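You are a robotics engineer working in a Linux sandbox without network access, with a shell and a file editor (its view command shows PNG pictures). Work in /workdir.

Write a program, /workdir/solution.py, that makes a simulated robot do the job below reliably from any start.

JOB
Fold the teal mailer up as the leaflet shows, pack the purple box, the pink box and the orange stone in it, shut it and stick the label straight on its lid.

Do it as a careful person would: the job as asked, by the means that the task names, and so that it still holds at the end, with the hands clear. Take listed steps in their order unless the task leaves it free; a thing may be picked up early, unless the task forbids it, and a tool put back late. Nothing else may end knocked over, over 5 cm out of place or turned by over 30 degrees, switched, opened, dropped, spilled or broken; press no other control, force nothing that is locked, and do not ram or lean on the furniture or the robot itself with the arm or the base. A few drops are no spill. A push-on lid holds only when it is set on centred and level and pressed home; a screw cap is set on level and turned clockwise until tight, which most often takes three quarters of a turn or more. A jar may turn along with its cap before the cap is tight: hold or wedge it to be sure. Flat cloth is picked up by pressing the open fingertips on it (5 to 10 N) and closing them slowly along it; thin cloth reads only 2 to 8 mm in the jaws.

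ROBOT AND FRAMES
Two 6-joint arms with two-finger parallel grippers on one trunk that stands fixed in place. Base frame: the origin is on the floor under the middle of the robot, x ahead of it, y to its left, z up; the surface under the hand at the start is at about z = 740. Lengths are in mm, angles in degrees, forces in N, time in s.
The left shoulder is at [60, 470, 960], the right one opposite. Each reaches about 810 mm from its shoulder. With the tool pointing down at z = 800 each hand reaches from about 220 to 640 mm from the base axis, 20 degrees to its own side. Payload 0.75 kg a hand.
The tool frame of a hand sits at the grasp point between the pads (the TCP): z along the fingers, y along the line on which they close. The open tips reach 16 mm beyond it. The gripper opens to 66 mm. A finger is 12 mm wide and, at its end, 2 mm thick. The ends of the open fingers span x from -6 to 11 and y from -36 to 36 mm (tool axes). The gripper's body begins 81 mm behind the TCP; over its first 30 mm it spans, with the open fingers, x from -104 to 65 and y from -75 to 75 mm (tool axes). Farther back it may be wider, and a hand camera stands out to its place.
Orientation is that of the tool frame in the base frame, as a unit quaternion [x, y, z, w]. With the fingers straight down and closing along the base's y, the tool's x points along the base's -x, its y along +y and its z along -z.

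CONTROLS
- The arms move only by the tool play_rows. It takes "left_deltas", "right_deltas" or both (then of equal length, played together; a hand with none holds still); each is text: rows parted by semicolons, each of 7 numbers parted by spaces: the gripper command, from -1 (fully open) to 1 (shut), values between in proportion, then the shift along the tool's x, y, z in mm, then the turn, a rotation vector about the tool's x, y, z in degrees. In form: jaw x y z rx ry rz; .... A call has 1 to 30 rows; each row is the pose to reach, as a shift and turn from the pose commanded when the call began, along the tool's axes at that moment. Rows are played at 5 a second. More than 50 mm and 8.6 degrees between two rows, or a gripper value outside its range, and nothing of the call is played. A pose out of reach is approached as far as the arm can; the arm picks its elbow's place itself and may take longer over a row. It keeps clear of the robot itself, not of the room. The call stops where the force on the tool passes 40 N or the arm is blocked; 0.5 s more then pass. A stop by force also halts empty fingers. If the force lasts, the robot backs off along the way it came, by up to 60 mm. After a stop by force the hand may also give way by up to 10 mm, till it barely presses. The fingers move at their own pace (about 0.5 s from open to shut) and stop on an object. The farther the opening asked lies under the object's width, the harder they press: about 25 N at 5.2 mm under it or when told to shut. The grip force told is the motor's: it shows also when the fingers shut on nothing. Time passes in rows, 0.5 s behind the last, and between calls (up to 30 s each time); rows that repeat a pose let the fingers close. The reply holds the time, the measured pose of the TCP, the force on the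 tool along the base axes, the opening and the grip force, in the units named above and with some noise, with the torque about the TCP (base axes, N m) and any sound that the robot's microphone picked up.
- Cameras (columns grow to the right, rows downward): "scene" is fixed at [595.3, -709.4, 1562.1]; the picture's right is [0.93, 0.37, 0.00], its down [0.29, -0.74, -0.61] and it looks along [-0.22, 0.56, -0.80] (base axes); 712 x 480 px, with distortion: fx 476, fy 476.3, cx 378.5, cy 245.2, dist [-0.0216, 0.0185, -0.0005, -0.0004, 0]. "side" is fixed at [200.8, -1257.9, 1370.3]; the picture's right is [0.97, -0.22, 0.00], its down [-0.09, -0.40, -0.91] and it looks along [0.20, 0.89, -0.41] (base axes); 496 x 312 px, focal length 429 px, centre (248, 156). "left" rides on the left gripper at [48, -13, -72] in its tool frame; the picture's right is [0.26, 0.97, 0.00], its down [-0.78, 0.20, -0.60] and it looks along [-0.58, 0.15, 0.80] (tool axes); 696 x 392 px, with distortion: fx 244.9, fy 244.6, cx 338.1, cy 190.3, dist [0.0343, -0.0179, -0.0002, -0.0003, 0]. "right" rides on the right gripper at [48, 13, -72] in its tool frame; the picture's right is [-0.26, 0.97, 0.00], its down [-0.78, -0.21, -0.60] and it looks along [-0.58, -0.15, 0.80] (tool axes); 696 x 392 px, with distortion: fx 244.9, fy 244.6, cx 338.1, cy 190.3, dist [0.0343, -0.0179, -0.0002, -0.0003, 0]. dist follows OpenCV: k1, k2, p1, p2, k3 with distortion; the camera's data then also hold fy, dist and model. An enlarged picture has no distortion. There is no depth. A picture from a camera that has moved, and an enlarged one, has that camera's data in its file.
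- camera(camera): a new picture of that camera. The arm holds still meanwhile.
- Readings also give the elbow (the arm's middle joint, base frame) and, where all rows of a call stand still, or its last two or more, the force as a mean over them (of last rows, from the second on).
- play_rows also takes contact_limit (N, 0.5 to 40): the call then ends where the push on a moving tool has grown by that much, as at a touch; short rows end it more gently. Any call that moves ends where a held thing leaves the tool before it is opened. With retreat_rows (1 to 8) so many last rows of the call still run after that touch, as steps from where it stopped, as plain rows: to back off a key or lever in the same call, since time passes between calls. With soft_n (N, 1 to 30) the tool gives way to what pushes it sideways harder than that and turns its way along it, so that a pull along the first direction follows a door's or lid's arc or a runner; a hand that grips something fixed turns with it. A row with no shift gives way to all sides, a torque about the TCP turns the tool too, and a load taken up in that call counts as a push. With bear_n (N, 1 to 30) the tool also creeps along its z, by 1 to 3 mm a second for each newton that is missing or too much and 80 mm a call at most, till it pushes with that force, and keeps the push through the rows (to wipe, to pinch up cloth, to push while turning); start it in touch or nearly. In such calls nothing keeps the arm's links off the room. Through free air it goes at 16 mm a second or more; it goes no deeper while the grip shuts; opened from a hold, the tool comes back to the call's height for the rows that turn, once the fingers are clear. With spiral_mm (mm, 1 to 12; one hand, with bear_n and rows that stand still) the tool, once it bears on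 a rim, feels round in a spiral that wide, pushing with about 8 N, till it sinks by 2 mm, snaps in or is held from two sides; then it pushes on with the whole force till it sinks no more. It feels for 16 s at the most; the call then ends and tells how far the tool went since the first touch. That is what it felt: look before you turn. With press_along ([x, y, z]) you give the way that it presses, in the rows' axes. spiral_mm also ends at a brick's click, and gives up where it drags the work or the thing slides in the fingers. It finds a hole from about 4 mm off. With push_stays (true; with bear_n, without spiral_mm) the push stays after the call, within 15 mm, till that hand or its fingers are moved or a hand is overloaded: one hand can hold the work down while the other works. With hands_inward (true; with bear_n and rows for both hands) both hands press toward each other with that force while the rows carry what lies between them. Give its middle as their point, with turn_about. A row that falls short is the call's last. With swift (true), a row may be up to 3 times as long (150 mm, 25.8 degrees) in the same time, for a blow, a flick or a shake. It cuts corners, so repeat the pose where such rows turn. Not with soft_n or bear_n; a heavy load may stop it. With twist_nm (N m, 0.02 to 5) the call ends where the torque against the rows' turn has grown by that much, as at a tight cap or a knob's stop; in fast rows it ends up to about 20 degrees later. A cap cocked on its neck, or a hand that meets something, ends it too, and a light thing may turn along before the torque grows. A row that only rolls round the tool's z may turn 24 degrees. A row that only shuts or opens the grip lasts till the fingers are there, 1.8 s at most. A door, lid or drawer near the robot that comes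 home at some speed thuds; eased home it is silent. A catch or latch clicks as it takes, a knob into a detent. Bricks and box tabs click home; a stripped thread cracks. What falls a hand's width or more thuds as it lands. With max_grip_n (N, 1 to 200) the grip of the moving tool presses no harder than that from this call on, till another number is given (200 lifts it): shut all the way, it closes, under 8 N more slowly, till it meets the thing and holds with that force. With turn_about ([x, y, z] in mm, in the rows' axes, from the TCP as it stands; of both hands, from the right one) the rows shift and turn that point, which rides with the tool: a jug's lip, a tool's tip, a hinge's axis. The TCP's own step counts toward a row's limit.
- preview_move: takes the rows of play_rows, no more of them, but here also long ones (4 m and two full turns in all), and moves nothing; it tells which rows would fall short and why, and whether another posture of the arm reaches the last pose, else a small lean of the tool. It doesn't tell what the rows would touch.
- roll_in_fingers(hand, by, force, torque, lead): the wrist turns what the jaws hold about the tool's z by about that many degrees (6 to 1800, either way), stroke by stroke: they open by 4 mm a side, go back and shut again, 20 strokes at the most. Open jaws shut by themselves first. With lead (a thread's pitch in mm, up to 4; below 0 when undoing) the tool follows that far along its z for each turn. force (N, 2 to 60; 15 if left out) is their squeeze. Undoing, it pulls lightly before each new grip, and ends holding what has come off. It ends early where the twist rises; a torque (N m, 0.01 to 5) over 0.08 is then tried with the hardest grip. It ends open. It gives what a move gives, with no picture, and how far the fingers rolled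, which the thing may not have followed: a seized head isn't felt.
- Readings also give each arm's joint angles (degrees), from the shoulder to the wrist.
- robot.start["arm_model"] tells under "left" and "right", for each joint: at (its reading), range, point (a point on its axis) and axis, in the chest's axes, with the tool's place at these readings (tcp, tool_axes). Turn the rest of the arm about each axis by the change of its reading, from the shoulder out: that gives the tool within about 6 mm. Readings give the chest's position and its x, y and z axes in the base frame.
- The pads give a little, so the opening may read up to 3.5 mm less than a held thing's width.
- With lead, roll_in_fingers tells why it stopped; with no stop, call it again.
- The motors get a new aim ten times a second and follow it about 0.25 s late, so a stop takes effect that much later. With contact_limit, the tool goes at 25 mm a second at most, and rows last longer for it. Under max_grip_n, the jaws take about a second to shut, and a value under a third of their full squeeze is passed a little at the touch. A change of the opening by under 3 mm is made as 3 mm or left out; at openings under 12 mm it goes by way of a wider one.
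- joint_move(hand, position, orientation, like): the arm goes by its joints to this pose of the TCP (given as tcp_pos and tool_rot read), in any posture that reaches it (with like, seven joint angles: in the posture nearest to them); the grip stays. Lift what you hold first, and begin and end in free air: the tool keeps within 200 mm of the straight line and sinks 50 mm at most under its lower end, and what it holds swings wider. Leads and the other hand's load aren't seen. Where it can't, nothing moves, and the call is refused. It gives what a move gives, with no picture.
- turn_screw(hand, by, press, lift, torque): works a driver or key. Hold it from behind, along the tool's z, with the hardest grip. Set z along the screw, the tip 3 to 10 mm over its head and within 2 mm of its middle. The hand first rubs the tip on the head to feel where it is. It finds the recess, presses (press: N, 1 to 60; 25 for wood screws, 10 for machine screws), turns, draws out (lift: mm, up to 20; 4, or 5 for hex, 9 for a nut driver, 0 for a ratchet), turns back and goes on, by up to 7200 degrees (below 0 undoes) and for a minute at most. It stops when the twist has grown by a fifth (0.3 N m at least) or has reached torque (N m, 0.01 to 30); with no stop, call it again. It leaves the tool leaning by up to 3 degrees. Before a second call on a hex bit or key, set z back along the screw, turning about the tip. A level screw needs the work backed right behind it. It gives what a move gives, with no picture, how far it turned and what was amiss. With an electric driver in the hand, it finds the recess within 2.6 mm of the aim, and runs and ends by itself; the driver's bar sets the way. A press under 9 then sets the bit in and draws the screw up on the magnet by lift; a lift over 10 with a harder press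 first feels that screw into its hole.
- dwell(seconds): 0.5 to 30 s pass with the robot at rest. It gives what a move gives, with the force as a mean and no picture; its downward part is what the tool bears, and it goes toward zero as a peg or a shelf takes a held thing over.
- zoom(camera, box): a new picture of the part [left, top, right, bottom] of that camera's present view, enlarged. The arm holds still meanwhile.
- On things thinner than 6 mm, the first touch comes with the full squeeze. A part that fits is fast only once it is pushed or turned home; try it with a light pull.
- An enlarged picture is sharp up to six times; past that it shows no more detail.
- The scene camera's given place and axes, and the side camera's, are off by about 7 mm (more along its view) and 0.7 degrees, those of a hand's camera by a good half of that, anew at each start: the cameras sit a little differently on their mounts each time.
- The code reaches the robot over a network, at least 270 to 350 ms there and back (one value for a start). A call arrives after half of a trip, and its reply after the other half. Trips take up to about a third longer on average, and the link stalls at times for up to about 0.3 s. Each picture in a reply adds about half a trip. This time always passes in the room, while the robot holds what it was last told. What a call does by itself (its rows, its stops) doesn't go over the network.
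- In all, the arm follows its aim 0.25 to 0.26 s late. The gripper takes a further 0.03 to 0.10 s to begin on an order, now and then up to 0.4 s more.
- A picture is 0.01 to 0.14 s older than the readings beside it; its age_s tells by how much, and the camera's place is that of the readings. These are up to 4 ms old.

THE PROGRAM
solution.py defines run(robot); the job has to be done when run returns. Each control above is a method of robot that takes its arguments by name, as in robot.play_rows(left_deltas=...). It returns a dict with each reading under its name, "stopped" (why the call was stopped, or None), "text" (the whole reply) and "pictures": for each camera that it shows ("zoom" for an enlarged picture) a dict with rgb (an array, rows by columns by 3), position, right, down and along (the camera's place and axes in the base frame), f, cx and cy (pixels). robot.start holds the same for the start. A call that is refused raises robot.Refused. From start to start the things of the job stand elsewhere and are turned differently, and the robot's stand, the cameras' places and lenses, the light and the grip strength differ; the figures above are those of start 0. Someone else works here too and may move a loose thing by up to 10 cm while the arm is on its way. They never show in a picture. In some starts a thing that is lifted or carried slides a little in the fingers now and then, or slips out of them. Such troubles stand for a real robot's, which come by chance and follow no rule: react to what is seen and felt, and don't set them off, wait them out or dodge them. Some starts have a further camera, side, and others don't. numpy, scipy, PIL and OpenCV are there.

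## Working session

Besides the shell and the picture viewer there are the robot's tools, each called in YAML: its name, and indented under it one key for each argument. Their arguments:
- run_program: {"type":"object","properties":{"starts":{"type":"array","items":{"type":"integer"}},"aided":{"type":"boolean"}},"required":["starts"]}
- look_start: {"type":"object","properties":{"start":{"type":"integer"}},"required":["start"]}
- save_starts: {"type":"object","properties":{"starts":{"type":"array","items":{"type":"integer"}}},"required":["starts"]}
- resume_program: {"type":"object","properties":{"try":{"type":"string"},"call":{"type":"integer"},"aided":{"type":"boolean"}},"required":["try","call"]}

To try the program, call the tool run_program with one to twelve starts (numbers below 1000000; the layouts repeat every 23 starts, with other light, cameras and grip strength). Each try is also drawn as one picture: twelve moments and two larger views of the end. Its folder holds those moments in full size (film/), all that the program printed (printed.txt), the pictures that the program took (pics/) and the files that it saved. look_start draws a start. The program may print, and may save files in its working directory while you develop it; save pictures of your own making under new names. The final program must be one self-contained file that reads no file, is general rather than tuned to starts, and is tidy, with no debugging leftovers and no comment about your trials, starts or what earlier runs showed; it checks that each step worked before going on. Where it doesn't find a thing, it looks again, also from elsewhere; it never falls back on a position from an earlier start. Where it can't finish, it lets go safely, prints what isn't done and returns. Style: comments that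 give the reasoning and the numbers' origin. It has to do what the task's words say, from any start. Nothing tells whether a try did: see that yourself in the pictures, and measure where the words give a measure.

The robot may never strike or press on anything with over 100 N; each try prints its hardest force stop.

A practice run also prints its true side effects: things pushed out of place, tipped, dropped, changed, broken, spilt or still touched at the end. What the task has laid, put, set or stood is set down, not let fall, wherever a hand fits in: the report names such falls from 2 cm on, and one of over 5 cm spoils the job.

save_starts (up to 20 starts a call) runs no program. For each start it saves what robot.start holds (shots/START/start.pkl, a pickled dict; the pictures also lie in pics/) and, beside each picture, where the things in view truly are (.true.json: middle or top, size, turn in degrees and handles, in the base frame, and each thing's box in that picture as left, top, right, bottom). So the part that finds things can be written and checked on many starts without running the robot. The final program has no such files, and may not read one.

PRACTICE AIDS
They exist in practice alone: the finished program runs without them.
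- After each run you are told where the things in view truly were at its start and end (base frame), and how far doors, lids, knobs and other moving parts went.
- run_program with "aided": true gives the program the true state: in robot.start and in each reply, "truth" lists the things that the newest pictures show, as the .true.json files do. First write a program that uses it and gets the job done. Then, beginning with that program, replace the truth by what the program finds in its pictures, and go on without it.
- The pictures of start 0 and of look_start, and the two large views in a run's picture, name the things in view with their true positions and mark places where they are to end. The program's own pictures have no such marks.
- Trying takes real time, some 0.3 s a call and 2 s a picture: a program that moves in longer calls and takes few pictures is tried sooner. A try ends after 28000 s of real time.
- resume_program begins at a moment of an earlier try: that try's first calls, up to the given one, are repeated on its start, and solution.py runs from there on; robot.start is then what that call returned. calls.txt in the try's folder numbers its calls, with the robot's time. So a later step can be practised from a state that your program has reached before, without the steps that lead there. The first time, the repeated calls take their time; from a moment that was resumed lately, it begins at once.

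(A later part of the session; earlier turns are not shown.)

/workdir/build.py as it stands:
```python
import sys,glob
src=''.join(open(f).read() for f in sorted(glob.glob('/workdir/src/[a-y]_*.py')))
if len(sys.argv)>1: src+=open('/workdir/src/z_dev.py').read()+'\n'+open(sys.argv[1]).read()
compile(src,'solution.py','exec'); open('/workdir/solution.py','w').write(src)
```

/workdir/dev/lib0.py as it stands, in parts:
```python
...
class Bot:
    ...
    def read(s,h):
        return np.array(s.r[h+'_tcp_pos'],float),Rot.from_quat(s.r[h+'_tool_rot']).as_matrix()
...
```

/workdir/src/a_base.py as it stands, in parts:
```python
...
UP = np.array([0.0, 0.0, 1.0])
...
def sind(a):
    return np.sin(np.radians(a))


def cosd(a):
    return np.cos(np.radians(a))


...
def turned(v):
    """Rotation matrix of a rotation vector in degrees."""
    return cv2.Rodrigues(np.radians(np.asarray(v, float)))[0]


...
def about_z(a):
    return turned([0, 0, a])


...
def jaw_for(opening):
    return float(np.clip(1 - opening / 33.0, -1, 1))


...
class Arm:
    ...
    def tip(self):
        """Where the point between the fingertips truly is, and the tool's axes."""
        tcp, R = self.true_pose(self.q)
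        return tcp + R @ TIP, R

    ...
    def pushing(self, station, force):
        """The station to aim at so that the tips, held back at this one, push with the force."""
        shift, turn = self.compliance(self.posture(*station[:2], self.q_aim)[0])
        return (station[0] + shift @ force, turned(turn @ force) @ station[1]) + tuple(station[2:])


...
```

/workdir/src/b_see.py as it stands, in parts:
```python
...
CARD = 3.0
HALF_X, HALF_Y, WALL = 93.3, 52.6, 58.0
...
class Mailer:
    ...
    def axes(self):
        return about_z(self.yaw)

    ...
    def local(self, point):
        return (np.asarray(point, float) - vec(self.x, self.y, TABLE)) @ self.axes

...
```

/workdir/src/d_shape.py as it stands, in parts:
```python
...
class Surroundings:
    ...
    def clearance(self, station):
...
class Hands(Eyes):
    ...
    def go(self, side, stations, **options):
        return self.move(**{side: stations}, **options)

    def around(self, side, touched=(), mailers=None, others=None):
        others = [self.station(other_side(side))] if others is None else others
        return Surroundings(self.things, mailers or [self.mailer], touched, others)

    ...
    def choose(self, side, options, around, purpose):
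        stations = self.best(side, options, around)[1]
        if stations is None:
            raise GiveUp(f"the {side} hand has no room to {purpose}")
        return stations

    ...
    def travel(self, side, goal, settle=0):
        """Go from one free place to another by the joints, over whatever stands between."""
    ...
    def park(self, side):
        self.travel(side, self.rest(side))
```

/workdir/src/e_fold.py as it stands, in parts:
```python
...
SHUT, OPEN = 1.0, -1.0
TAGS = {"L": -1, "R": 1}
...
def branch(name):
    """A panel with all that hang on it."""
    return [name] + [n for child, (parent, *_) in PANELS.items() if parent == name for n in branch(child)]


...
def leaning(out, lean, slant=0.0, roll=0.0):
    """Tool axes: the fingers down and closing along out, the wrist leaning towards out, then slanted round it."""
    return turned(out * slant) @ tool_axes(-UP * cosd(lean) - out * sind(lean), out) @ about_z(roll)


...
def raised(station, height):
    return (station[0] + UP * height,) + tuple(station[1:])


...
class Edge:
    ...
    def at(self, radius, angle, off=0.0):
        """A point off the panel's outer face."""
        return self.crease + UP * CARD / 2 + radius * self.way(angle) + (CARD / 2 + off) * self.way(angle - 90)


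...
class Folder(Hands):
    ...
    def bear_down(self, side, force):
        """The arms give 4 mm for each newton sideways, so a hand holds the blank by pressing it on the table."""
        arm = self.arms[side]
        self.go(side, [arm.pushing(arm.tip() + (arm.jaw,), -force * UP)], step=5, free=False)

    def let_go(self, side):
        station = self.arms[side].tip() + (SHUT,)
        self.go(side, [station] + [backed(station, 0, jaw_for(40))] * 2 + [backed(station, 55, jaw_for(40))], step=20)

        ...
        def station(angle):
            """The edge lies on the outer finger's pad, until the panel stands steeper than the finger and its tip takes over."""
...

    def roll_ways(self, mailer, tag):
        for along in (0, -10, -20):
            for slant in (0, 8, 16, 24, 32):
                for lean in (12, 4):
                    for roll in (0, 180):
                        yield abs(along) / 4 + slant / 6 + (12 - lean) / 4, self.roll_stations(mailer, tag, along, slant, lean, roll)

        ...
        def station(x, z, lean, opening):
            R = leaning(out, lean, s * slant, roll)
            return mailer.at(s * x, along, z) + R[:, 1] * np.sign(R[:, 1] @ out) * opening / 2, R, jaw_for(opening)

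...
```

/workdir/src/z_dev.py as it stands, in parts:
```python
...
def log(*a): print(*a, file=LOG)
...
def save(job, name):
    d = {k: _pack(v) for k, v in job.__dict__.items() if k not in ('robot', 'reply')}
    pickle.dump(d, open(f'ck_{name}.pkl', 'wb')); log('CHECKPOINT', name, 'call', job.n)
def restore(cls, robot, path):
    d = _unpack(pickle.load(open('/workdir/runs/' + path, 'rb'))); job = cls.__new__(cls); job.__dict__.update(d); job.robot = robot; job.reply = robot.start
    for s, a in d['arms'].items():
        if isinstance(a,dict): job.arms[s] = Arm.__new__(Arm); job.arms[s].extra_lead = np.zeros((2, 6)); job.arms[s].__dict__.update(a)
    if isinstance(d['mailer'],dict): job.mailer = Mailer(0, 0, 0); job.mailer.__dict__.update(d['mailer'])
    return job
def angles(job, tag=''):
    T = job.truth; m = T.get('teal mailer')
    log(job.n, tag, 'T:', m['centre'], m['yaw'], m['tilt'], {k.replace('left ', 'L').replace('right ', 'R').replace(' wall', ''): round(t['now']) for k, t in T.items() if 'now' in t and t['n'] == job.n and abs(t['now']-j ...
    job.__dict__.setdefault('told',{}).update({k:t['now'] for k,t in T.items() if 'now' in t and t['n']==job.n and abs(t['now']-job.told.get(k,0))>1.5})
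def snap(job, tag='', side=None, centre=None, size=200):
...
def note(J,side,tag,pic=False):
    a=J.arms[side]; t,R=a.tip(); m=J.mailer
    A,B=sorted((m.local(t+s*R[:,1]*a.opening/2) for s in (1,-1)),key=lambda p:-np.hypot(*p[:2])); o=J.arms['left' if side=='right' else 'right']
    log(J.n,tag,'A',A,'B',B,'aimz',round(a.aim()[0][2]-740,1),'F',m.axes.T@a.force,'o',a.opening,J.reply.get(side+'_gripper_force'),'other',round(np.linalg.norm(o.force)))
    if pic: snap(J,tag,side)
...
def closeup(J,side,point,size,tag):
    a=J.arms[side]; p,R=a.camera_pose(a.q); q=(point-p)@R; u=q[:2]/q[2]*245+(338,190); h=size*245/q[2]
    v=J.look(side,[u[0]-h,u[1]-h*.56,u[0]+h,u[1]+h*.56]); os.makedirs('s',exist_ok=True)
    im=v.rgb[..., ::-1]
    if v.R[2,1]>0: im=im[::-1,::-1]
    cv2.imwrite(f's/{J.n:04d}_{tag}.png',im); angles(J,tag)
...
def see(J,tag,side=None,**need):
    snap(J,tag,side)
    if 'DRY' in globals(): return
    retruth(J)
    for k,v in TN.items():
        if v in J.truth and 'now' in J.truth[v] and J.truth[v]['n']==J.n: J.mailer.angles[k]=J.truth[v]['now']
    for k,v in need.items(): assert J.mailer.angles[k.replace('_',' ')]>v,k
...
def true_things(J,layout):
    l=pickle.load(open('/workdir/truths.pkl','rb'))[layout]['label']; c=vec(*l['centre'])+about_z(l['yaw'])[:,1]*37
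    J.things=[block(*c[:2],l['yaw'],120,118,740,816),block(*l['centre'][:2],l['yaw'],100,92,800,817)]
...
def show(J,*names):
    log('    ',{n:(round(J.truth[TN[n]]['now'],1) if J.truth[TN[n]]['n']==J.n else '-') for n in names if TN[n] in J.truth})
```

```bash
cd /workdir; W=200 ./L 4 400 | grep -v " T: "
```

```text
/workdir/runs/056_start22
   plan roll l room 53 at [-219.    8.   39.] z [0.07, 0.27, -0.96] x [-0.0, 1.0, 0.3] gap 11 n 20
197 squeeze A [-95.   14.5  36.7] B [-86.   14.6  36.7] aimz 24.8 F [-4.3 -1.8  4.8] o 9.0 28.7 other 15
     {'front': '-', 'back': '-', 'outer L': 90.5, 'top L': 53.0, 'inner L': 123.0, 'front ear L': 90.0, 'back ear L': 90.0}
     {'front': '-', 'back': '-', 'outer L': 90.5, 'top L': 53.1, 'inner L': 123.0, 'front ear L': 90.0, 'back ear L': 90.0}
CHECKPOINT clamp call 199
200 letgo A [-95.7  10.6  36.6] B [-87.3  10.8  36.6] aimz 24.8 F [-2.   0.1  2.4] o 8.4 28.9 other 6
     {'front': '-', 'back': '-', 'outer L': 90.5, 'top L': 55.4, 'inner L': 122.7, 'front ear L': 90.0, 'back ear L': 89.9}
     {'front': '-', 'back': '-', 'outer L': 90.5, 'top L': 55.7, 'inner L': 122.6, 'front ear L': 90.0, 'back ear L': 89.9}
  ! 204 ['right hand out of reach, approached as far as the arm can: row 13 (row 13: the arm would meet the other arm; short by 5.0 mm and 0.0 degrees)'] {}
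204 front A [ 48.  -63.9  44.5] B [ 48.  -63.9  44.5] aimz 44.1 F [ 6.  -5.3  1.8] o 0.0 22.4 other 2
204 front A [-97.   12.5  36.8] B [-89.   12.6  36.9] aimz 24.8 F [-1.5  0.1  1.5] o 8.0 29.1 other 8
     {'front': 79.6, 'back': 86.9, 'outer L': 90.5, 'top L': 58.1, 'inner L': 121.3, 'front ear L': 89.9, 'back ear L': 89.9}
     {'front': 79.7, 'back': 86.9, 'outer L': 90.5, 'top L': 58.2, 'inner L': 121.2, 'front ear L': 89.9, 'back ear L': 89.9}
207 down10 A [-97.9  10.6  36.6] B [-89.9  10.6  36.7] aimz 22.4 F [4.4 3.6 4.1] o 8.0 29.4 other 5
     {'front': 79.8, 'back': 86.9, 'outer L': 90.4, 'top L': 58.8, 'inner L': 120.7, 'front ear L': 89.9, 'back ear L': 89.9}
     {'front': 79.8, 'back': 86.9, 'outer L': 90.4, 'top L': 58.8, 'inner L': 120.6, 'front ear L': 89.9, 'back ear L': 89.9}
  ! 210 ['left hand out of reach, approached as far as the arm can: row 2 (row 2: the arm would meet the other arm; short by 5.0 mm and 1.0 degrees)'] {}
210 down20 A [-97.    9.9  36. ] B [-89.    9.9  36.1] aimz 36.4 F [ 2.7  2.7 17.9] o 8.0 29.4 other 6
     {'front': 79.9, 'back': 86.9, 'outer L': 90.4, 'top L': 59.1, 'inner L': 120.4, 'front ear L': 89.9, 'back ear L': 89.9}
     {'front': 79.9, 'back': 86.9, 'outer L': 90.4, 'top L': 59.2, 'inner L': 120.3, 'front ear L': 89.9, 'back ear L': 89.9}
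  ! 213 ['left hand out of reach, approached as far as the arm can: row 2 (row 2: the arm would meet the other arm; short by 5.0 mm and 1.0 degrees)'] {}
213 down30 A [-97.2  10.   35.9] B [-89.2  10.   36. ] aimz 36.3 F [ 1.3  1.9 18.5] o 8.0 29.8 other 5
     {'front': 80.0, 'back': 86.8, 'outer L': 90.4, 'top L': 59.3, 'inner L': 120.2, 'front ear L': 89.9, 'back ear L': 89.9}
     {'front': 80.0, 'back': 86.8, 'outer L': 90.4, 'top L': 59.3, 'inner L': 120.2, 'front ear L': 89.9, 'back ear L': 89.9}
217 frontfree A [-97.1  10.   35.9] B [-89.1  10.   36.1] aimz 36.3 F [-0.   1.2 19.4] o 8.0 29.2 other 4
     {'front': 80.2, 'back': 86.6, 'outer L': 90.4, 'top L': 59.5, 'inner L': 120.0, 'front ear L': 89.9, 'back ear L': 89.9}
     {'front': 80.2, 'back': 86.5, 'outer L': 90.4, 'top L': 59.5, 'inner L': 120.0, 'front ear L': 89.9, 'back ear L': 89.9}
220 free A [-120.4  -12.9   74.3] B [-82.2 -12.6  73.6] aimz 88.9 F [ 3.1  1.5 -2.3] o 38.2 1.8 other 3
     {'front': 70.8, 'back': 58.6, 'outer L': 88.5, 'top L': 38.1, 'inner L': 102.4, 'front ear L': 88.9, 'back ear L': 89.2}
     {'front': 70.8, 'back': 58.7, 'outer L': 88.5, 'top L': 38.1, 'inner L': 102.4, 'front ear L': 88.9, 'back ear L': 89.2}
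```

View /workdir/m.png

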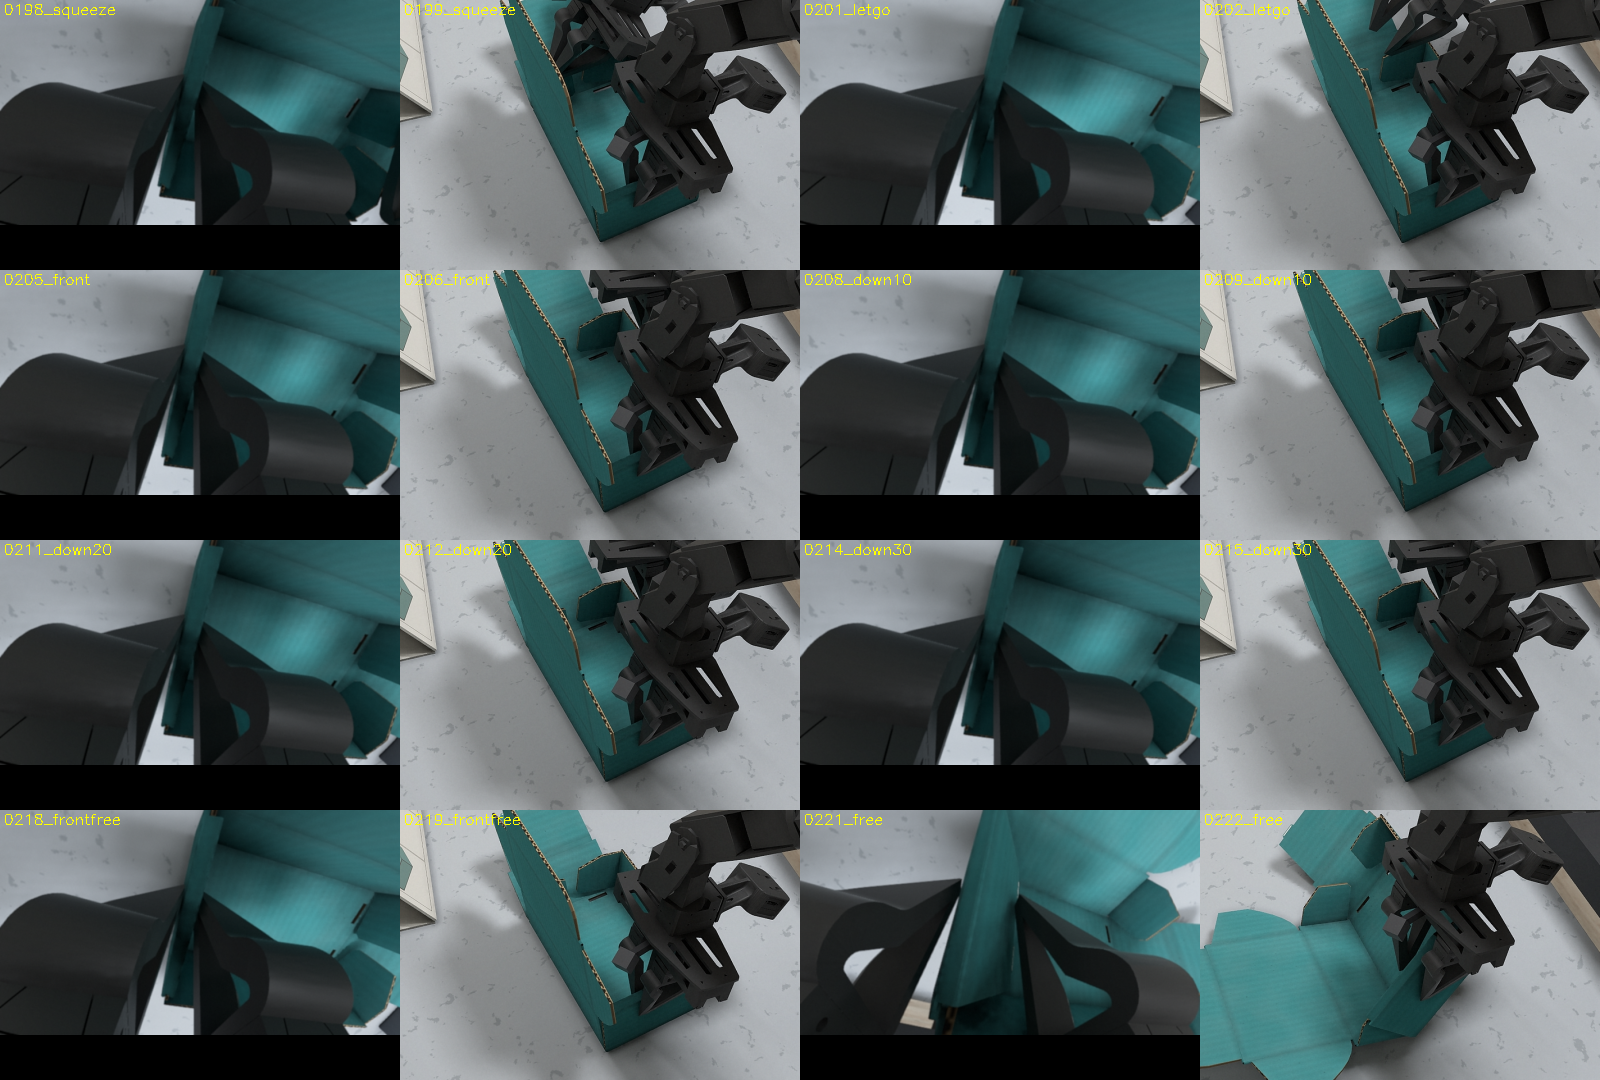

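```bash
cd /workdir; python3 - <<'E'
s=open('src/e_fold.py').read()
s=s.replace('''    def roll_ways(self, mailer, tag):''','''    def front_ways(self, mailer, tag):
        """Ways to push the front wall upright from outside, near this end."""
        for lean in (25, 10):
            for slant in (20, 5):
                for roll in (0, 90, 180, 270):
                    R = leaning(TAGS[tag] * mailer.axes[:, 0], lean, TAGS[tag] * slant, roll)
                    reach = 5 * abs(R[:, 0] @ mailer.axes[:, 1]) + 2.2 * abs(R[:, 1] @ mailer.axes[:, 1])
                    path = [(mailer.at(TAGS[tag] * 62, y - reach, 44), R, SHUT) for y in (-80, -54)]
                    yield (25 - lean) / 5 + (20 - slant) / 5, [raised(path[0], 45)] + path

    def roll_ways(self, mailer, tag):''')
open('src/e_fold.py','w').write(s)
E
cat > x.py <<'E'
def run(robot):
    J=restore(Folder,robot,'056_start22/ck_clamp.pkl'); true_things(J,22); J.loud=1
    side,tag='left','L'; K=('front','back','outer L','top L','inner L')
    def both(t):
        J.note('left',t); see(J,t); show(J,*K)
    J.let_go('right'); both('letgo')
    above,start,end=J.choose('right',J.front_ways(J.mailer,'R'),J.around('right',['front','front ear R']),'front')
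    J.travel('right',above); J.go('right',[start]); J.go('right',[end,J.arms['right'].pushing(end,5*J.mailer.axes[:,1])],step=6,free=False); J.note('right','front'); both('front')
    for f in (10,20,30):
        J.bear_down('left',f); both('down%d'%f)
    J.go('left',[J.station('left')]*5,max_grip_n=10,free=False); both('g10')
    J.go('left',[J.station('left')]*5,max_grip_n=200,free=False); both('g200')
    J.go('right',[start,above],step=8); J.park('right'); both('frontfree')
    J.go('left',[J.arms['left'].tip()+(SHUT,)]+[J.arms['left'].tip()+(OPEN,)]*4,free=False); both('free')
E
python3 build.py x.py && python3 dry.py 22 -v | cut -c1-200 | grep plan
```

```text
   plan front r room 54 at [ 62. -82.  44.] z [-0.42, 0.08, -0.9] x [0.9, 0.0, -0.4] gap 30 n 3
```

resume_program:
  try: "056_start22"
  call: 199
  aided: true

```text
start 22: the program ran to its end; ended at 531 s after 21 calls; force stops 0; side effects: none; picture: runs/057_start22/film.png
truly, at the start (base frame, mm): teal mailer middle [352.0, -22.0, 741.0], turned -92.0 degrees; purple box middle [481.0, 242.0, 748.0], turned -166.0 degrees; teal mailer inside top [356.0, -22.0, 743.0], turned -92.0 degrees; pink box middle [259.0, -388.0, 748.0], turned -93.0 degrees; orange stone middle [404.0, -512.0, 749.0], turned -100.0 degrees; label middle [342.0, -363.0, 815.0], turned -90.0 degrees; label feeder middle [379.0, -364.0, 777.0], turned -90.0 degrees; teal mailer right inner wall middle [347.0, -209.0, 741.0], turned to 0.0 degrees (shut 90.0, open 0.0); teal mailer front wall middle [271.0, -20.0, 741.0], turned to -0.0 degrees (shut 90.0, open 0.0); teal mailer right wall top middle [348.0, -177.0, 741.0], turned to 0.0 degrees (shut 90.0, open 0.0); teal mailer left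 front ear middle [275.0, 93.0, 741.0], turned to -0.0 degrees (shut 90.0, open 0.0); teal mailer left outer wall middle [355.0, 100.0, 741.0], turned to -0.0 degrees (shut 90.0, open 0.0); teal mailer right outer wall middle [349.0, -145.0, 741.0], turned to -0.0 degrees (shut 90.0, open 0.0); teal mailer left wall top middle [356.0, 133.0, 741.0], turned to 0.0 degrees (shut 90.0, open 0.0); teal mailer right front ear middle [269.0, -133.0, 741.0], turned to -0.0 degrees (shut 90.0, open 0.0); teal mailer back wall middle [434.0, -24.0, 741.0], turned to -0.0 degrees (shut 90.0, open 0.0)
truly, at the end (base frame, mm): teal mailer middle [431.0, 21.0, 741.0], turned -74.0 degrees; purple box middle [493.0, 248.0, 748.0], turned -164.0 degrees; teal mailer inside top [435.0, 22.0, 743.0], turned -74.0 degrees; pink box middle [259.0, -388.0, 748.0], turned -93.0 degrees; orange stone middle [404.0, -512.0, 749.0], turned -100.0 degrees; label middle [342.0, -363.0, 815.0], turned -90.0 degrees; teal mailer left outer wall middle [405.0, 115.0, 770.0], turned to 81.6 degrees (shut 90.0, open 0.0); teal mailer left inner wall middle [412.0, 90.0, 794.0], turned to 80.5 degrees (shut 90.0, open 0.0); teal mailer left front ear middle [372.0, 99.0, 774.0], turned to 87.0 degrees (shut 90.0, open 0.0); teal mailer left wall top middle [405.0, 118.0, 802.0], turned to 39.3 degrees (shut 90.0, open 0.0); teal mailer left back ear middle [453.0, 123.0, 777.0], turned to 84.4 degrees (shut 90.0, open 0.0); teal mailer front wall middle [375.0, 5.0, 769.0], turned to 77.0 degrees (shut 90.0, open 0.0); teal mailer back wall middle [497.0, 40.0, 766.0], turned to 57.8 degrees (shut 90.0, open 0.0); teal mailer left lid wing middle [510.0, 151.0, 834.0], turned to 0.2 degrees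 (shut 90.0, open 0.0); teal mailer lid middle [538.0, 51.0, 834.0], turned to -0.1 degrees (shut 90.0, open 0.0); teal mailer right front ear middle [421.0, -78.0, 774.0], turned to 82.7 degrees (shut 90.0, open 0.0)
truly, parts that move: teal mailer right inner wall turns from 90 (shut) to 0 (open) degrees: 0 at the start, 0 to 1.3 on the way, 1.3 at the end; teal mailer front wall turns from 90 (shut) to 0 (open) degrees: -0 at the start, -0 to 82.2 on the way, 77 at the end; teal mailer right wall top turns from 90 (shut) to 0 (open) degrees: 0 at the start, 0 to 3.3 on the way, 3.2 at the end; teal mailer left front ear turns from 90 (shut) to 0 (open) degrees: -0 at the start, -0 to 96.3 on the way, 87 at the end; teal mailer left outer wall turns from 90 (shut) to 0 (open) degrees: -0 at the start, -0 to 90.5 on the way, 81.6 at the end; teal mailer right outer wall turns from 90 (shut) to 0 (open) degrees: -0 at the start, -0 to 33.6 on the way, 32.8 at the end; teal mailer left wall top turns from 90 (shut) to 0 (open) degrees: 0 at the start, 0 to 68.2 on the way, 39.3 at the end; teal mailer right front ear turns from 90 (shut) to 0 (open) degrees: -0 at the start, -0 to 83 on the way, 82.7 at the end
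```

```bash
cd /workdir; W=200 ./L 5 320 | grep -v " T: "
```

```text
/workdir/runs/057_start22
200 letgo A [-95.6  10.7  36.9] B [-87.2  10.9  36.9] aimz 24.8 F [-2.5 -0.2  2.5] o 8.4 28.8 other 6
     {'front': '-', 'back': '-', 'outer L': 90.5, 'top L': 55.4, 'inner L': 122.8}
   plan front r room 56 at [ 62. -82.  44.] z [-0.42, 0.08, -0.9] x [0.9, 0.0, -0.4] gap 30 n 3
204 front A [ 63.7 -48.7  46. ] B [ 63.7 -48.7  46. ] aimz 47.3 F [-2.2 -2.5 -3.4] o 0.0 22.6 other 3
204 front A [-98.3  14.7  36.7] B [-89.9  15.2  36.9] aimz 24.8 F [-0.9  2.3  1.2] o 8.4 28.8 other 5
     {'front': 79.8, 'back': 86.9, 'outer L': 90.4, 'top L': 59.0, 'inner L': 120.5}
206 down10 A [-97.9   9.6  36.4] B [-89.7   9.3  36.7] aimz 22.3 F [7.2 4.  3.9] o 8.2 28.5 other 2
     {'front': 79.9, 'back': 86.9, 'outer L': 90.4, 'top L': 59.1, 'inner L': 120.4}
208 down20 A [-97.2  10.   35.8] B [-89.3   9.8  36.2] aimz 7.8 F [ 0.9  0.1 27. ] o 8.0 28.6 other 3
     {'front': 80.0, 'back': 86.8, 'outer L': 90.4, 'top L': 59.9, 'inner L': 119.7}
210 down30 A [-97.7   9.8  35.7] B [-89.7   9.8  36.1] aimz -6.8 F [-1.2  0.9 35. ] o 8.0 28.9 other 3
     {'front': 80.2, 'back': 86.7, 'outer L': 90.4, 'top L': 60.8, 'inner L': 118.8}
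212 g10 A [-109.4    1.4    7.6] B [-100.4    1.4    7.8] aimz -6.8 F [ 6.2  3.8 13.1] o 9.0 8.1 other 2
     {'front': 82.1, 'back': 81.5, 'outer L': 90.0, 'top L': 67.8, 'inner L': 112.1}
214 g200 A [-97.7   4.8   6.9] B [-89.5   4.7   7. ] aimz -6.8 F [ 6.9  3.6 14.8] o 8.2 29.0 other 2
     {'front': 82.2, 'back': 81.4, 'outer L': 90.0, 'top L': 68.1, 'inner L': 111.9}
217 frontfree A [-97.2   4.1   6.8] B [-89.    4.    6.9] aimz -6.8 F [ 4.5  1.8 15.9] o 8.2 28.7 other 4
     {'front': 82.2, 'back': 81.3, 'outer L': 90.0, 'top L': 68.2, 'inner L': 111.8}
219 free A [-124.2    5.7    7.2] B [-58.2   4.9   8.5] aimz 6.9 F [ 3.2  2.8 -3.2] o 66.0 0.1 other 4
     {'front': 77.0, 'back': 57.8, 'outer L': 81.7, 'top L': 39.3, 'inner L': 80.7}
```

View /workdir/m.png

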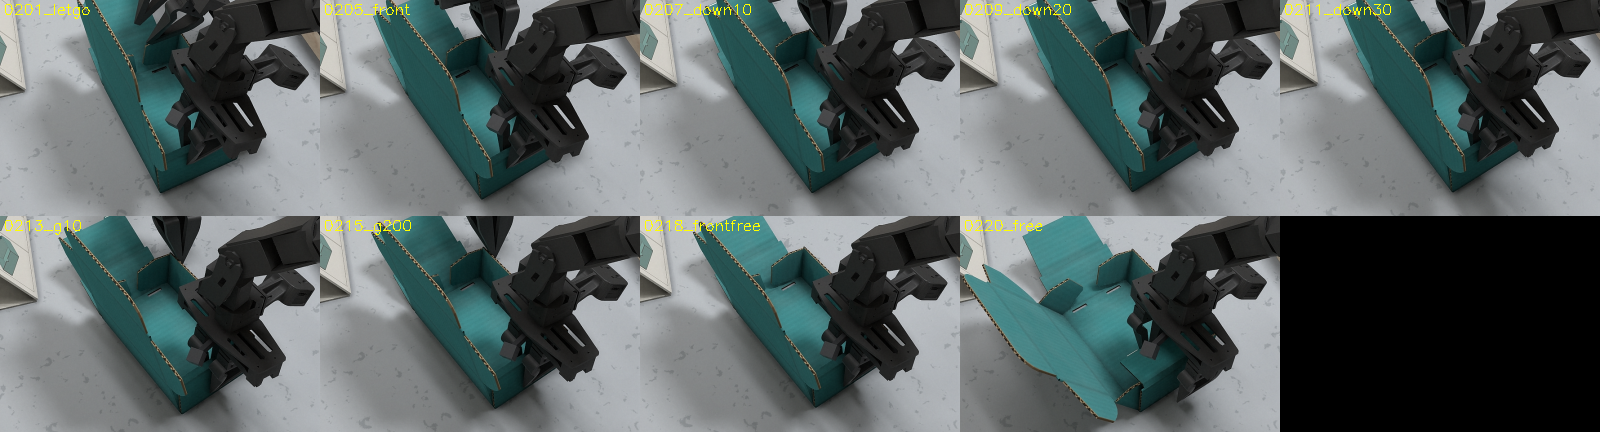

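```bash
cd /workdir; python3 - <<'E'
s=open('src/e_fold.py').read()
a=s.index("    def front_ways")
s=s[:a]+'''    def roll_ways(self, mailer, tag, swing):
        for slant in (16, 10, 24):
            for lean in (12, 4, 20):
                for roll in (0, 180):
                    yield abs(slant - 16) / 4 + abs(lean - 12) / 4, self.roll_stations(mailer, tag, slant, lean, roll, swing)

    @staticmethod
    def roll_stations(mailer, tag, slant, lean, roll, swing):
        """The inner fingertip pushes the side up, over and down inside; the outer one comes down behind the wall.

        With a swing, the outer finger starts that far round towards the front wall. It pushes that wall upright
        just when the side's top closes over the ear, which then keeps it so."""
        s = TAGS[tag]
        out, rear = s * mailer.axes[:, 0], mailer.axes[:, 1]
        along = -25 if swing else 0

        def inner_tip(total, lean, swing, depth=0):
            """Tool axes, the way from the inner to the outer finger, and the inner pad's end with the panel folded by total."""
            R = leaning(out, lean, s * slant) @ about_z(s * swing)
            top = min(0.72 * total, 88)
            normal = out * cosd(total) + UP * sind(total)
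            x, z = HALF_X - 7 * sind(top) - 43 * sind(total), 59.5 + 7 * cosd(top) + 43 * cosd(total)
            reach = (4.85 + 0.35 * depth) * abs(R[:, 0] @ normal) + (2.2 + 0.39 * depth) * max(0, R[:, 1] @ normal)
            return mailer.at(s * x, along, z) + normal * (CARD / 2 + reach), R

        def station(pad, R, opening):
            return pad + R[:, 1] * opening / 2, R @ about_z(roll), jaw_for(opening)

        def to_front(pad, R):
            return station(pad, R, (mailer.local(pad)[1] + 53 + 4.85 * abs(R[:, 0] @ rear)) / -(R[:, 1] @ rear))

        def to_side(pad, R, spare):
            return station(pad, R, min(66, (95 + spare - s * mailer.local(pad)[0]) / (R[:, 1] @ out)))

        # At first the side's edge rides on the finger's back, 14 mm from its end.
        pad, R = inner_tip(0, lean, swing, 14)
        pad = pad - out * 14 * sind(lean)
        stations = [station(pad + 122 * (out * cosd(a) + UP * (sind(a) - 1)), R, 20) for a in np.linspace(mailer.angles["outer " + tag] - 6, 90, 6)]
        stations += [station(*inner_tip(total, lean, swing), opening) for total, opening in ((20, 45), (40, 66), (60, 66), (80, 66))]
        if swing:
            stations += [to_front(*inner_tip(total, lean, swing)) for total in (85, 100, 115)]
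            stations += [station(*inner_tip(115, lean, swing * f), 66) for f in (1, 0.67, 0.33)]
        else:
            stations.append(to_side(*inner_tip(100, lean, 0), 10))
        for total, spare in ((115, 8), (127, 1), (140, 0), (152, 0), (164, 0), (175, 0)):
            stations.append(to_side(*inner_tip(total, np.interp(total, [115, 164], [lean, 0]), 0), spare))
        stations.append(stations[-1][:2] + (SHUT,))
        return [raised(stations[0], 50)] + stations
'''
open('src/e_fold.py','w').write(s)
E
cat > x.py <<'E'
def run(robot):
    J=restore(Folder,robot,'053_start22/ck_back.pkl'); true_things(J,22); J.loud=1
    side,tag='left','L'; K=('front','back','outer L','top L','inner L','front ear L')
    def both(t):
        J.note('left',t); see(J,t); show(J,*K)
    touched = branch("outer " + tag) + ["front ear " + tag, "back ear " + tag, "front"]
    above,*path=J.choose(side,J.roll_ways(J.mailer,tag,60),J.around(side,touched),'roll')
    J.travel(side, above); J.go(side, path[:1], step=15)
    if 'DRY' in globals():
        for s in path: log(J.mailer.local(s[0]-s[1][:,1]*16.5*(1-s[2])),J.mailer.local(s[0]+s[1][:,1]*16.5*(1-s[2])),round(J.around(side,touched).clearance(s)))
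    for a,b in ((1,6),(6,10),(10,11),(11,13),(13,16),(16,18),(18,20),(20,22)):
        J.go(side,path[a:b],step=7,free=False); both('r%d'%b)
    J.go(side, path[-1:] * 6, free=False, max_grip_n=15); both('squeeze'); save(J,'click')
    J.go('left',[J.arms['left'].tip()+(SHUT,)]+[J.arms['left'].tip()+(jaw_for(30),)]*4,free=False); both('free')
E
python3 build.py x.py && python3 dry.py 22 -v | cut -c1-200 | grep -v "front\| A \["
```

```text
dry run ok
   plan roll l room 40 at [-214.  -33.   46.] z [0.21, 0.17, -0.96] x [-0.8, 0.5, -0.1] gap 19 n 24
[-219.2  -41.7   43.6] [-209.4  -25.    48.7] 46
[-204.2  -41.7   64.2] [-194.4  -25.    69.3] 46
[-185.3  -41.7   81.2] [-175.5  -25.    86.3] 46
[-163.2  -41.7   93.9] [-153.4  -25.    99. ] 46
[-139.   -41.7  101.8] [-129.2  -25.   106.8] 46
[-113.7  -41.7  104.4] [-103.9  -25.   109.5] 39
[-104.5  -62.6   97.4] [-82.5 -25.  108.7] 41
[-98.3 -80.1  85. ] [-66.  -25.  101.7] 36
[-85.2 -80.1  72.2] [-52.9 -25.   88.9] 33
[-77.6 -80.1  55.8] [-45.4 -25.   72.5] 28
[-62.4 -55.5  58.9] [-44.5 -25.   68.2] 20
[-61.7 -55.5  47.6] [-43.8 -25.   56.8] 19
[-63.7 -55.5  36.3] [-45.8 -25.   45.5] 21
[-78.1 -80.1  28.8] [-45.8 -25.   45.5] 23
[-95.5 -65.1  27. ] [-46.2 -25.   44.7] 24
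[-107.4  -44.8   27.2] [-46.6 -25.   43.8] 21
[-103.   -22.9   32.4] [-46.4 -25.   44.3] 29
[-96.  -23.7  28.5] [-50.7 -25.   35.6] 25
[-95.  -24.3  24.3] [-57.1 -25.   28.1] 23
[-95.  -24.7  21.1] [-64.4 -25.   22.7] 24
[-95.  -25.   18.9] [-72.8 -25.   18.9] 24
[-95. -25.  17.] [-81. -25.  17.] 28
[-88. -25.  17.] [-88. -25.  17.] 28
CHECKPOINT click call 211
```

```bash
cd /workdir; python3 - <<'E'
s=open('src/e_fold.py').read()
s=s.replace("((20, 45), (40, 66), (60, 66), (80, 66))","((20, 45), (40, 66), (60, 66), (80, 66), (100, 66))")
s=s.replace("for total in (85, 100, 115)]","for total in (100, 115)]")
s=s.replace('''        else:
            stations.append(to_side(*inner_tip(100, lean, 0), 10))
''','')
open('src/e_fold.py','w').write(s)
E
sed -i 's/((1,6),(6,10),(10,11),(11,13)/((1,6),(6,11),(11,12),(12,13)/' x.py
python3 build.py x.py && python3 dry.py 22
```

```text
dry run ok
```

resume_program:
  try: "053_start22"
  call: 191
  aided: true

```text
start 22: the program ran to its end; ended at 508 s after 22 calls; force stops 0; side effects: parcel right back ear is still touched; parcel left side is still touched; parcel left inner is still touched; picture: runs/058_start22/film.png
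truly, at the start (base frame, mm): teal mailer middle [352.0, -22.0, 741.0], turned -92.0 degrees; purple box middle [481.0, 242.0, 748.0], turned -166.0 degrees; teal mailer inside top [356.0, -22.0, 743.0], turned -92.0 degrees; pink box middle [259.0, -388.0, 748.0], turned -93.0 degrees; orange stone middle [404.0, -512.0, 749.0], turned -100.0 degrees; label middle [342.0, -363.0, 815.0], turned -90.0 degrees; label feeder middle [379.0, -364.0, 777.0], turned -90.0 degrees; teal mailer right inner wall middle [347.0, -209.0, 741.0], turned to 0.0 degrees (shut 90.0, open 0.0); teal mailer front wall middle [271.0, -20.0, 741.0], turned to -0.0 degrees (shut 90.0, open 0.0); teal mailer right wall top middle [348.0, -177.0, 741.0], turned to 0.0 degrees (shut 90.0, open 0.0); teal mailer left front ear middle [275.0, 93.0, 741.0], turned to -0.0 degrees (shut 90.0, open 0.0); teal mailer left outer wall middle [355.0, 100.0, 741.0], turned to -0.0 degrees (shut 90.0, open 0.0); teal mailer right outer wall middle [349.0, -145.0, 741.0], turned to -0.0 degrees (shut 90.0, open 0.0); teal mailer left wall top middle [356.0, 133.0, 741.0], turned to 0.0 degrees (shut 90.0, open 0.0); teal mailer right front ear middle [269.0, -133.0, 741.0], turned to -0.0 degrees (shut 90.0, open 0.0); teal mailer back wall middle [434.0, -24.0, 741.0], turned to -0.0 degrees (shut 90.0, open 0.0)
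truly, at the end (base frame, mm): teal mailer middle [430.0, -3.0, 744.0], turned -87.0 degrees; purple box middle [493.0, 248.0, 748.0], turned -164.0 degrees; teal mailer inside top [434.0, -3.0, 746.0], turned -87.0 degrees; pink box middle [259.0, -388.0, 748.0], turned -93.0 degrees; orange stone middle [404.0, -512.0, 749.0], turned -100.0 degrees; label middle [342.0, -363.0, 815.0], turned -90.0 degrees; teal mailer left front ear middle [391.0, 84.0, 777.0], turned to 89.2 degrees (shut 90.0, open 0.0); teal mailer right back ear middle [467.0, -92.0, 771.0], turned to 89.6 degrees (shut 90.0, open 0.0); teal mailer left inner wall middle [426.0, 68.0, 783.0], turned to 71.9 degrees (shut 90.0, open 0.0); teal mailer left wall top middle [425.0, 87.0, 805.0], turned to 74.5 degrees (shut 90.0, open 0.0); teal mailer left outer wall middle [425.0, 90.0, 776.0], turned to 88.5 degrees (shut 90.0, open 0.0); teal mailer right outer wall middle [437.0, -121.0, 757.0], turned to 33.5 degrees (shut 90.0, open 0.0); teal mailer right front ear middle [401.0, -98.0, 772.0], turned to 82.9 degrees (shut 90.0, open 0.0); teal mailer right wall top middle [439.0, -148.0, 774.0], turned to 3.3 degrees (shut 90.0, open 0.0); teal mailer left back ear middle [456.0, 88.0, 775.0], turned to 89.3 degrees (shut 90.0, open 0.0); teal mailer right lid wing middle [494.0, -106.0, 851.0], turned to 0.6 degrees (shut 90.0, open 0.0)
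truly, parts that move: teal mailer right inner wall turns from 90 (shut) to 0 (open) degrees: 0 at the start, 0 to 1.3 on the way, 1.3 at the end; teal mailer front wall turns from 90 (shut) to 0 (open) degrees: -0 at the start, -0 to 85.3 on the way, 82.4 at the end; teal mailer right wall top turns from 90 (shut) to 0 (open) degrees: 0 at the start, 0 to 3.3 on the way, 3.3 at the end; teal mailer left front ear turns from 90 (shut) to 0 (open) degrees: -0 at the start, -0 to 96.9 on the way, 89.2 at the end; teal mailer left outer wall turns from 90 (shut) to 0 (open) degrees: -0 at the start, -0 to 90.4 on the way, 88.5 at the end; teal mailer right outer wall turns from 90 (shut) to 0 (open) degrees: -0 at the start, -0 to 33.6 on the way, 33.5 at the end; teal mailer left wall top turns from 90 (shut) to 0 (open) degrees: 0 at the start, 0 to 92.2 on the way, 74.5 at the end; teal mailer right front ear turns from 90 (shut) to 0 (open) degrees: -0 at the start, -0 to 83 on the way, 82.9 at the end
```

```bash
cd /workdir; W=200 ./L 4 400 | grep -v " T: "
```

```text
/workdir/runs/058_start22
   plan roll l room 40 at [-214.  -33.   46.] z [0.21, 0.17, -0.96] x [-0.8, 0.5, -0.1] gap 19 n 24
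194 r6 A [-113.9  -41.   104.6] B [-104.2  -24.3  109.8] aimz 107.0 F [-5.2 -3.7  0.5] o 20.0 0.1 other 14
     {'front': '-', 'back': '-', 'outer L': '-', 'top L': 6.5, 'inner L': 5.7, 'front ear L': 87.7}
196 r11 A [-73.6 -76.6  45.5] B [-43.  -20.6  62.6] aimz 48.5 F [-3.7 -2.   4.8] o 66.0 0.0 other 13
     {'front': 76.1, 'back': '-', 'outer L': 90.4, 'top L': 65.5, 'inner L': 29.2, 'front ear L': 96.9}
198 r12 A [-61.5 -57.6  49. ] B [-43.2 -26.6  58.5] aimz 52.2 F [-6.  -4.1  1.4] o 37.2 0.8 other 15
     {'front': 85.3, 'back': '-', 'outer L': 90.3, 'top L': 75.5, 'inner L': 22.5, 'front ear L': 89.8}
200 r13 A [-58.1 -60.   38.8] B [-40.5 -28.9  48.4] aimz 40.9 F [ 1.4 -0.9  5.1] o 37.0 0.1 other 14
     {'front': 85.2, 'back': '-', 'outer L': 90.4, 'top L': 86.8, 'inner L': 22.6, 'front ear L': 90.0}
202 r16 A [-103.   -50.8   29.6] B [-43.3 -28.7  46.9] aimz 35.5 F [ 4.8  3.  -0.8] o 66.0 0.1 other 14
     {'front': 82.4, 'back': '-', 'outer L': 87.1, 'top L': 85.0, 'inner L': 25.2, 'front ear L': 90.1}
204 r18 A [-96.4 -28.6  30.6] B [-52.3 -28.3  37.2] aimz 32.0 F [-8.4 -5.6  5.7] o 44.6 2.2 other 15
     {'front': '-', 'back': '-', 'outer L': 90.4, 'top L': 90.2, 'inner L': 34.7, 'front ear L': 91.5}
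  ! 206 ['stopped in row 2 (left hand): the held thing left the tool; the commanded pose is now the measured one'] {}
206 r20 A [-93.8 -28.6  23.8] B [-63.1 -27.7  25.5] aimz 24.0 F [-2.5 -1.4  1.2] o 30.8 0.8 other 3
     {'front': '-', 'back': '-', 'outer L': 89.4, 'top L': 92.2, 'inner L': 57.3, 'front ear L': 89.4}
208 r22 A [-92.4 -28.1  29.3] B [-74.  -27.8  29.7] aimz 17.1 F [ 5.6  2.7 -1.9] o 18.4 25.0 other 2
     {'front': '-', 'back': '-', 'outer L': 88.8, 'top L': 87.1, 'inner L': 77.8, 'front ear L': 89.3}
210 squeeze A [-97.4 -29.1  29. ] B [-79.  -28.9  29.5] aimz 17.1 F [ 3.4  2.5 -1.9] o 18.4 15.5 other 2
     {'front': '-', 'back': '-', 'outer L': 88.8, 'top L': 86.1, 'inner L': 79.1, 'front ear L': 89.3}
CHECKPOINT click call 211
212 free A [-98.7 -24.8  37.6] B [-70.3 -24.4  38.6] aimz 29.3 F [ 0.9  0.2 -3.6] o 28.4 1.9 other 2
     {'front': '-', 'back': '-', 'outer L': 88.5, 'top L': 74.5, 'inner L': 71.9, 'front ear L': 89.2}
```

View /workdir/m.png

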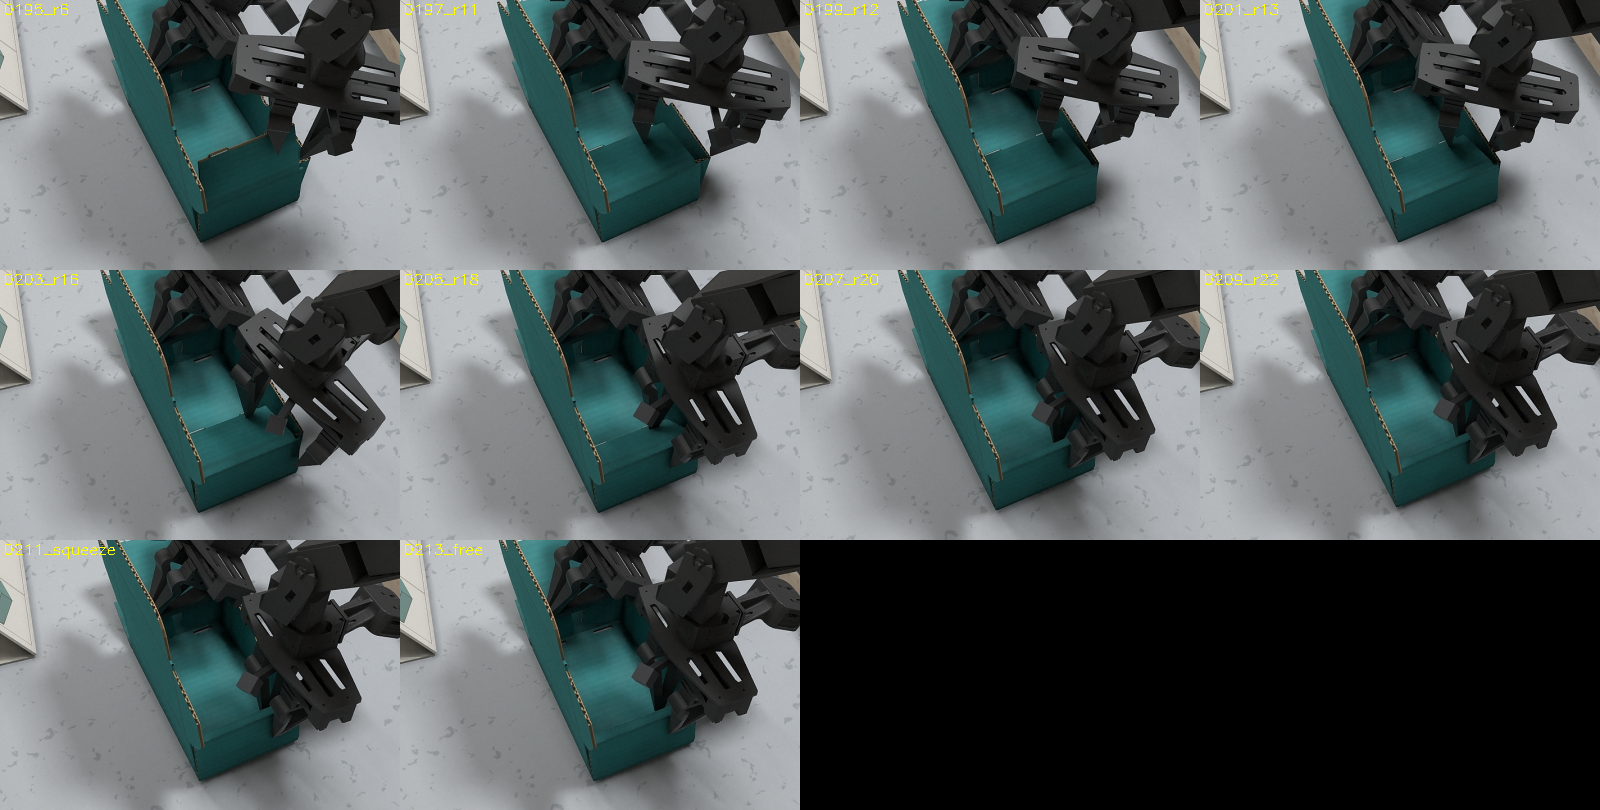

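```bash
cd /workdir; cat > x.py <<'E'
def run(robot):
    J=restore(Folder,robot,'058_start22/ck_click.pkl'); true_things(J,22); J.loud=1
    K=('front','back','outer L','top L','inner L','front ear L'); a=J.arms['left']
    def both(t):
        J.note('left',t); closeup(J,'left',J.mailer.at(-75,10,5),45,t); show(J,*K)
    both('start'); snap(J,'r','right')
    J.bear_down('right',8)
    tip,R=a.tip()
    J.go('left',[(tip,R,SHUT)]*4,free=False,max_grip_n=200); both('hard')
    J.go('left',[(tip,R,SHUT)]*4,free=False,max_grip_n=60); both('g60')
    for ang in (6,12,-6,0):
        Q=turned(J.mailer.axes[:,1]*-ang)
        J.go('left',[(tip-UP*4,Q@R,SHUT)]*3,free=False,turn=3); both('rot%d'%ang)
    J.go('left',[a.tip()+(SHUT,)]+[a.tip()+(jaw_for(30),)]*4,free=False); both('free')
E
python3 build.py x.py && python3 dry.py 22
```

```text
dry run ok
```

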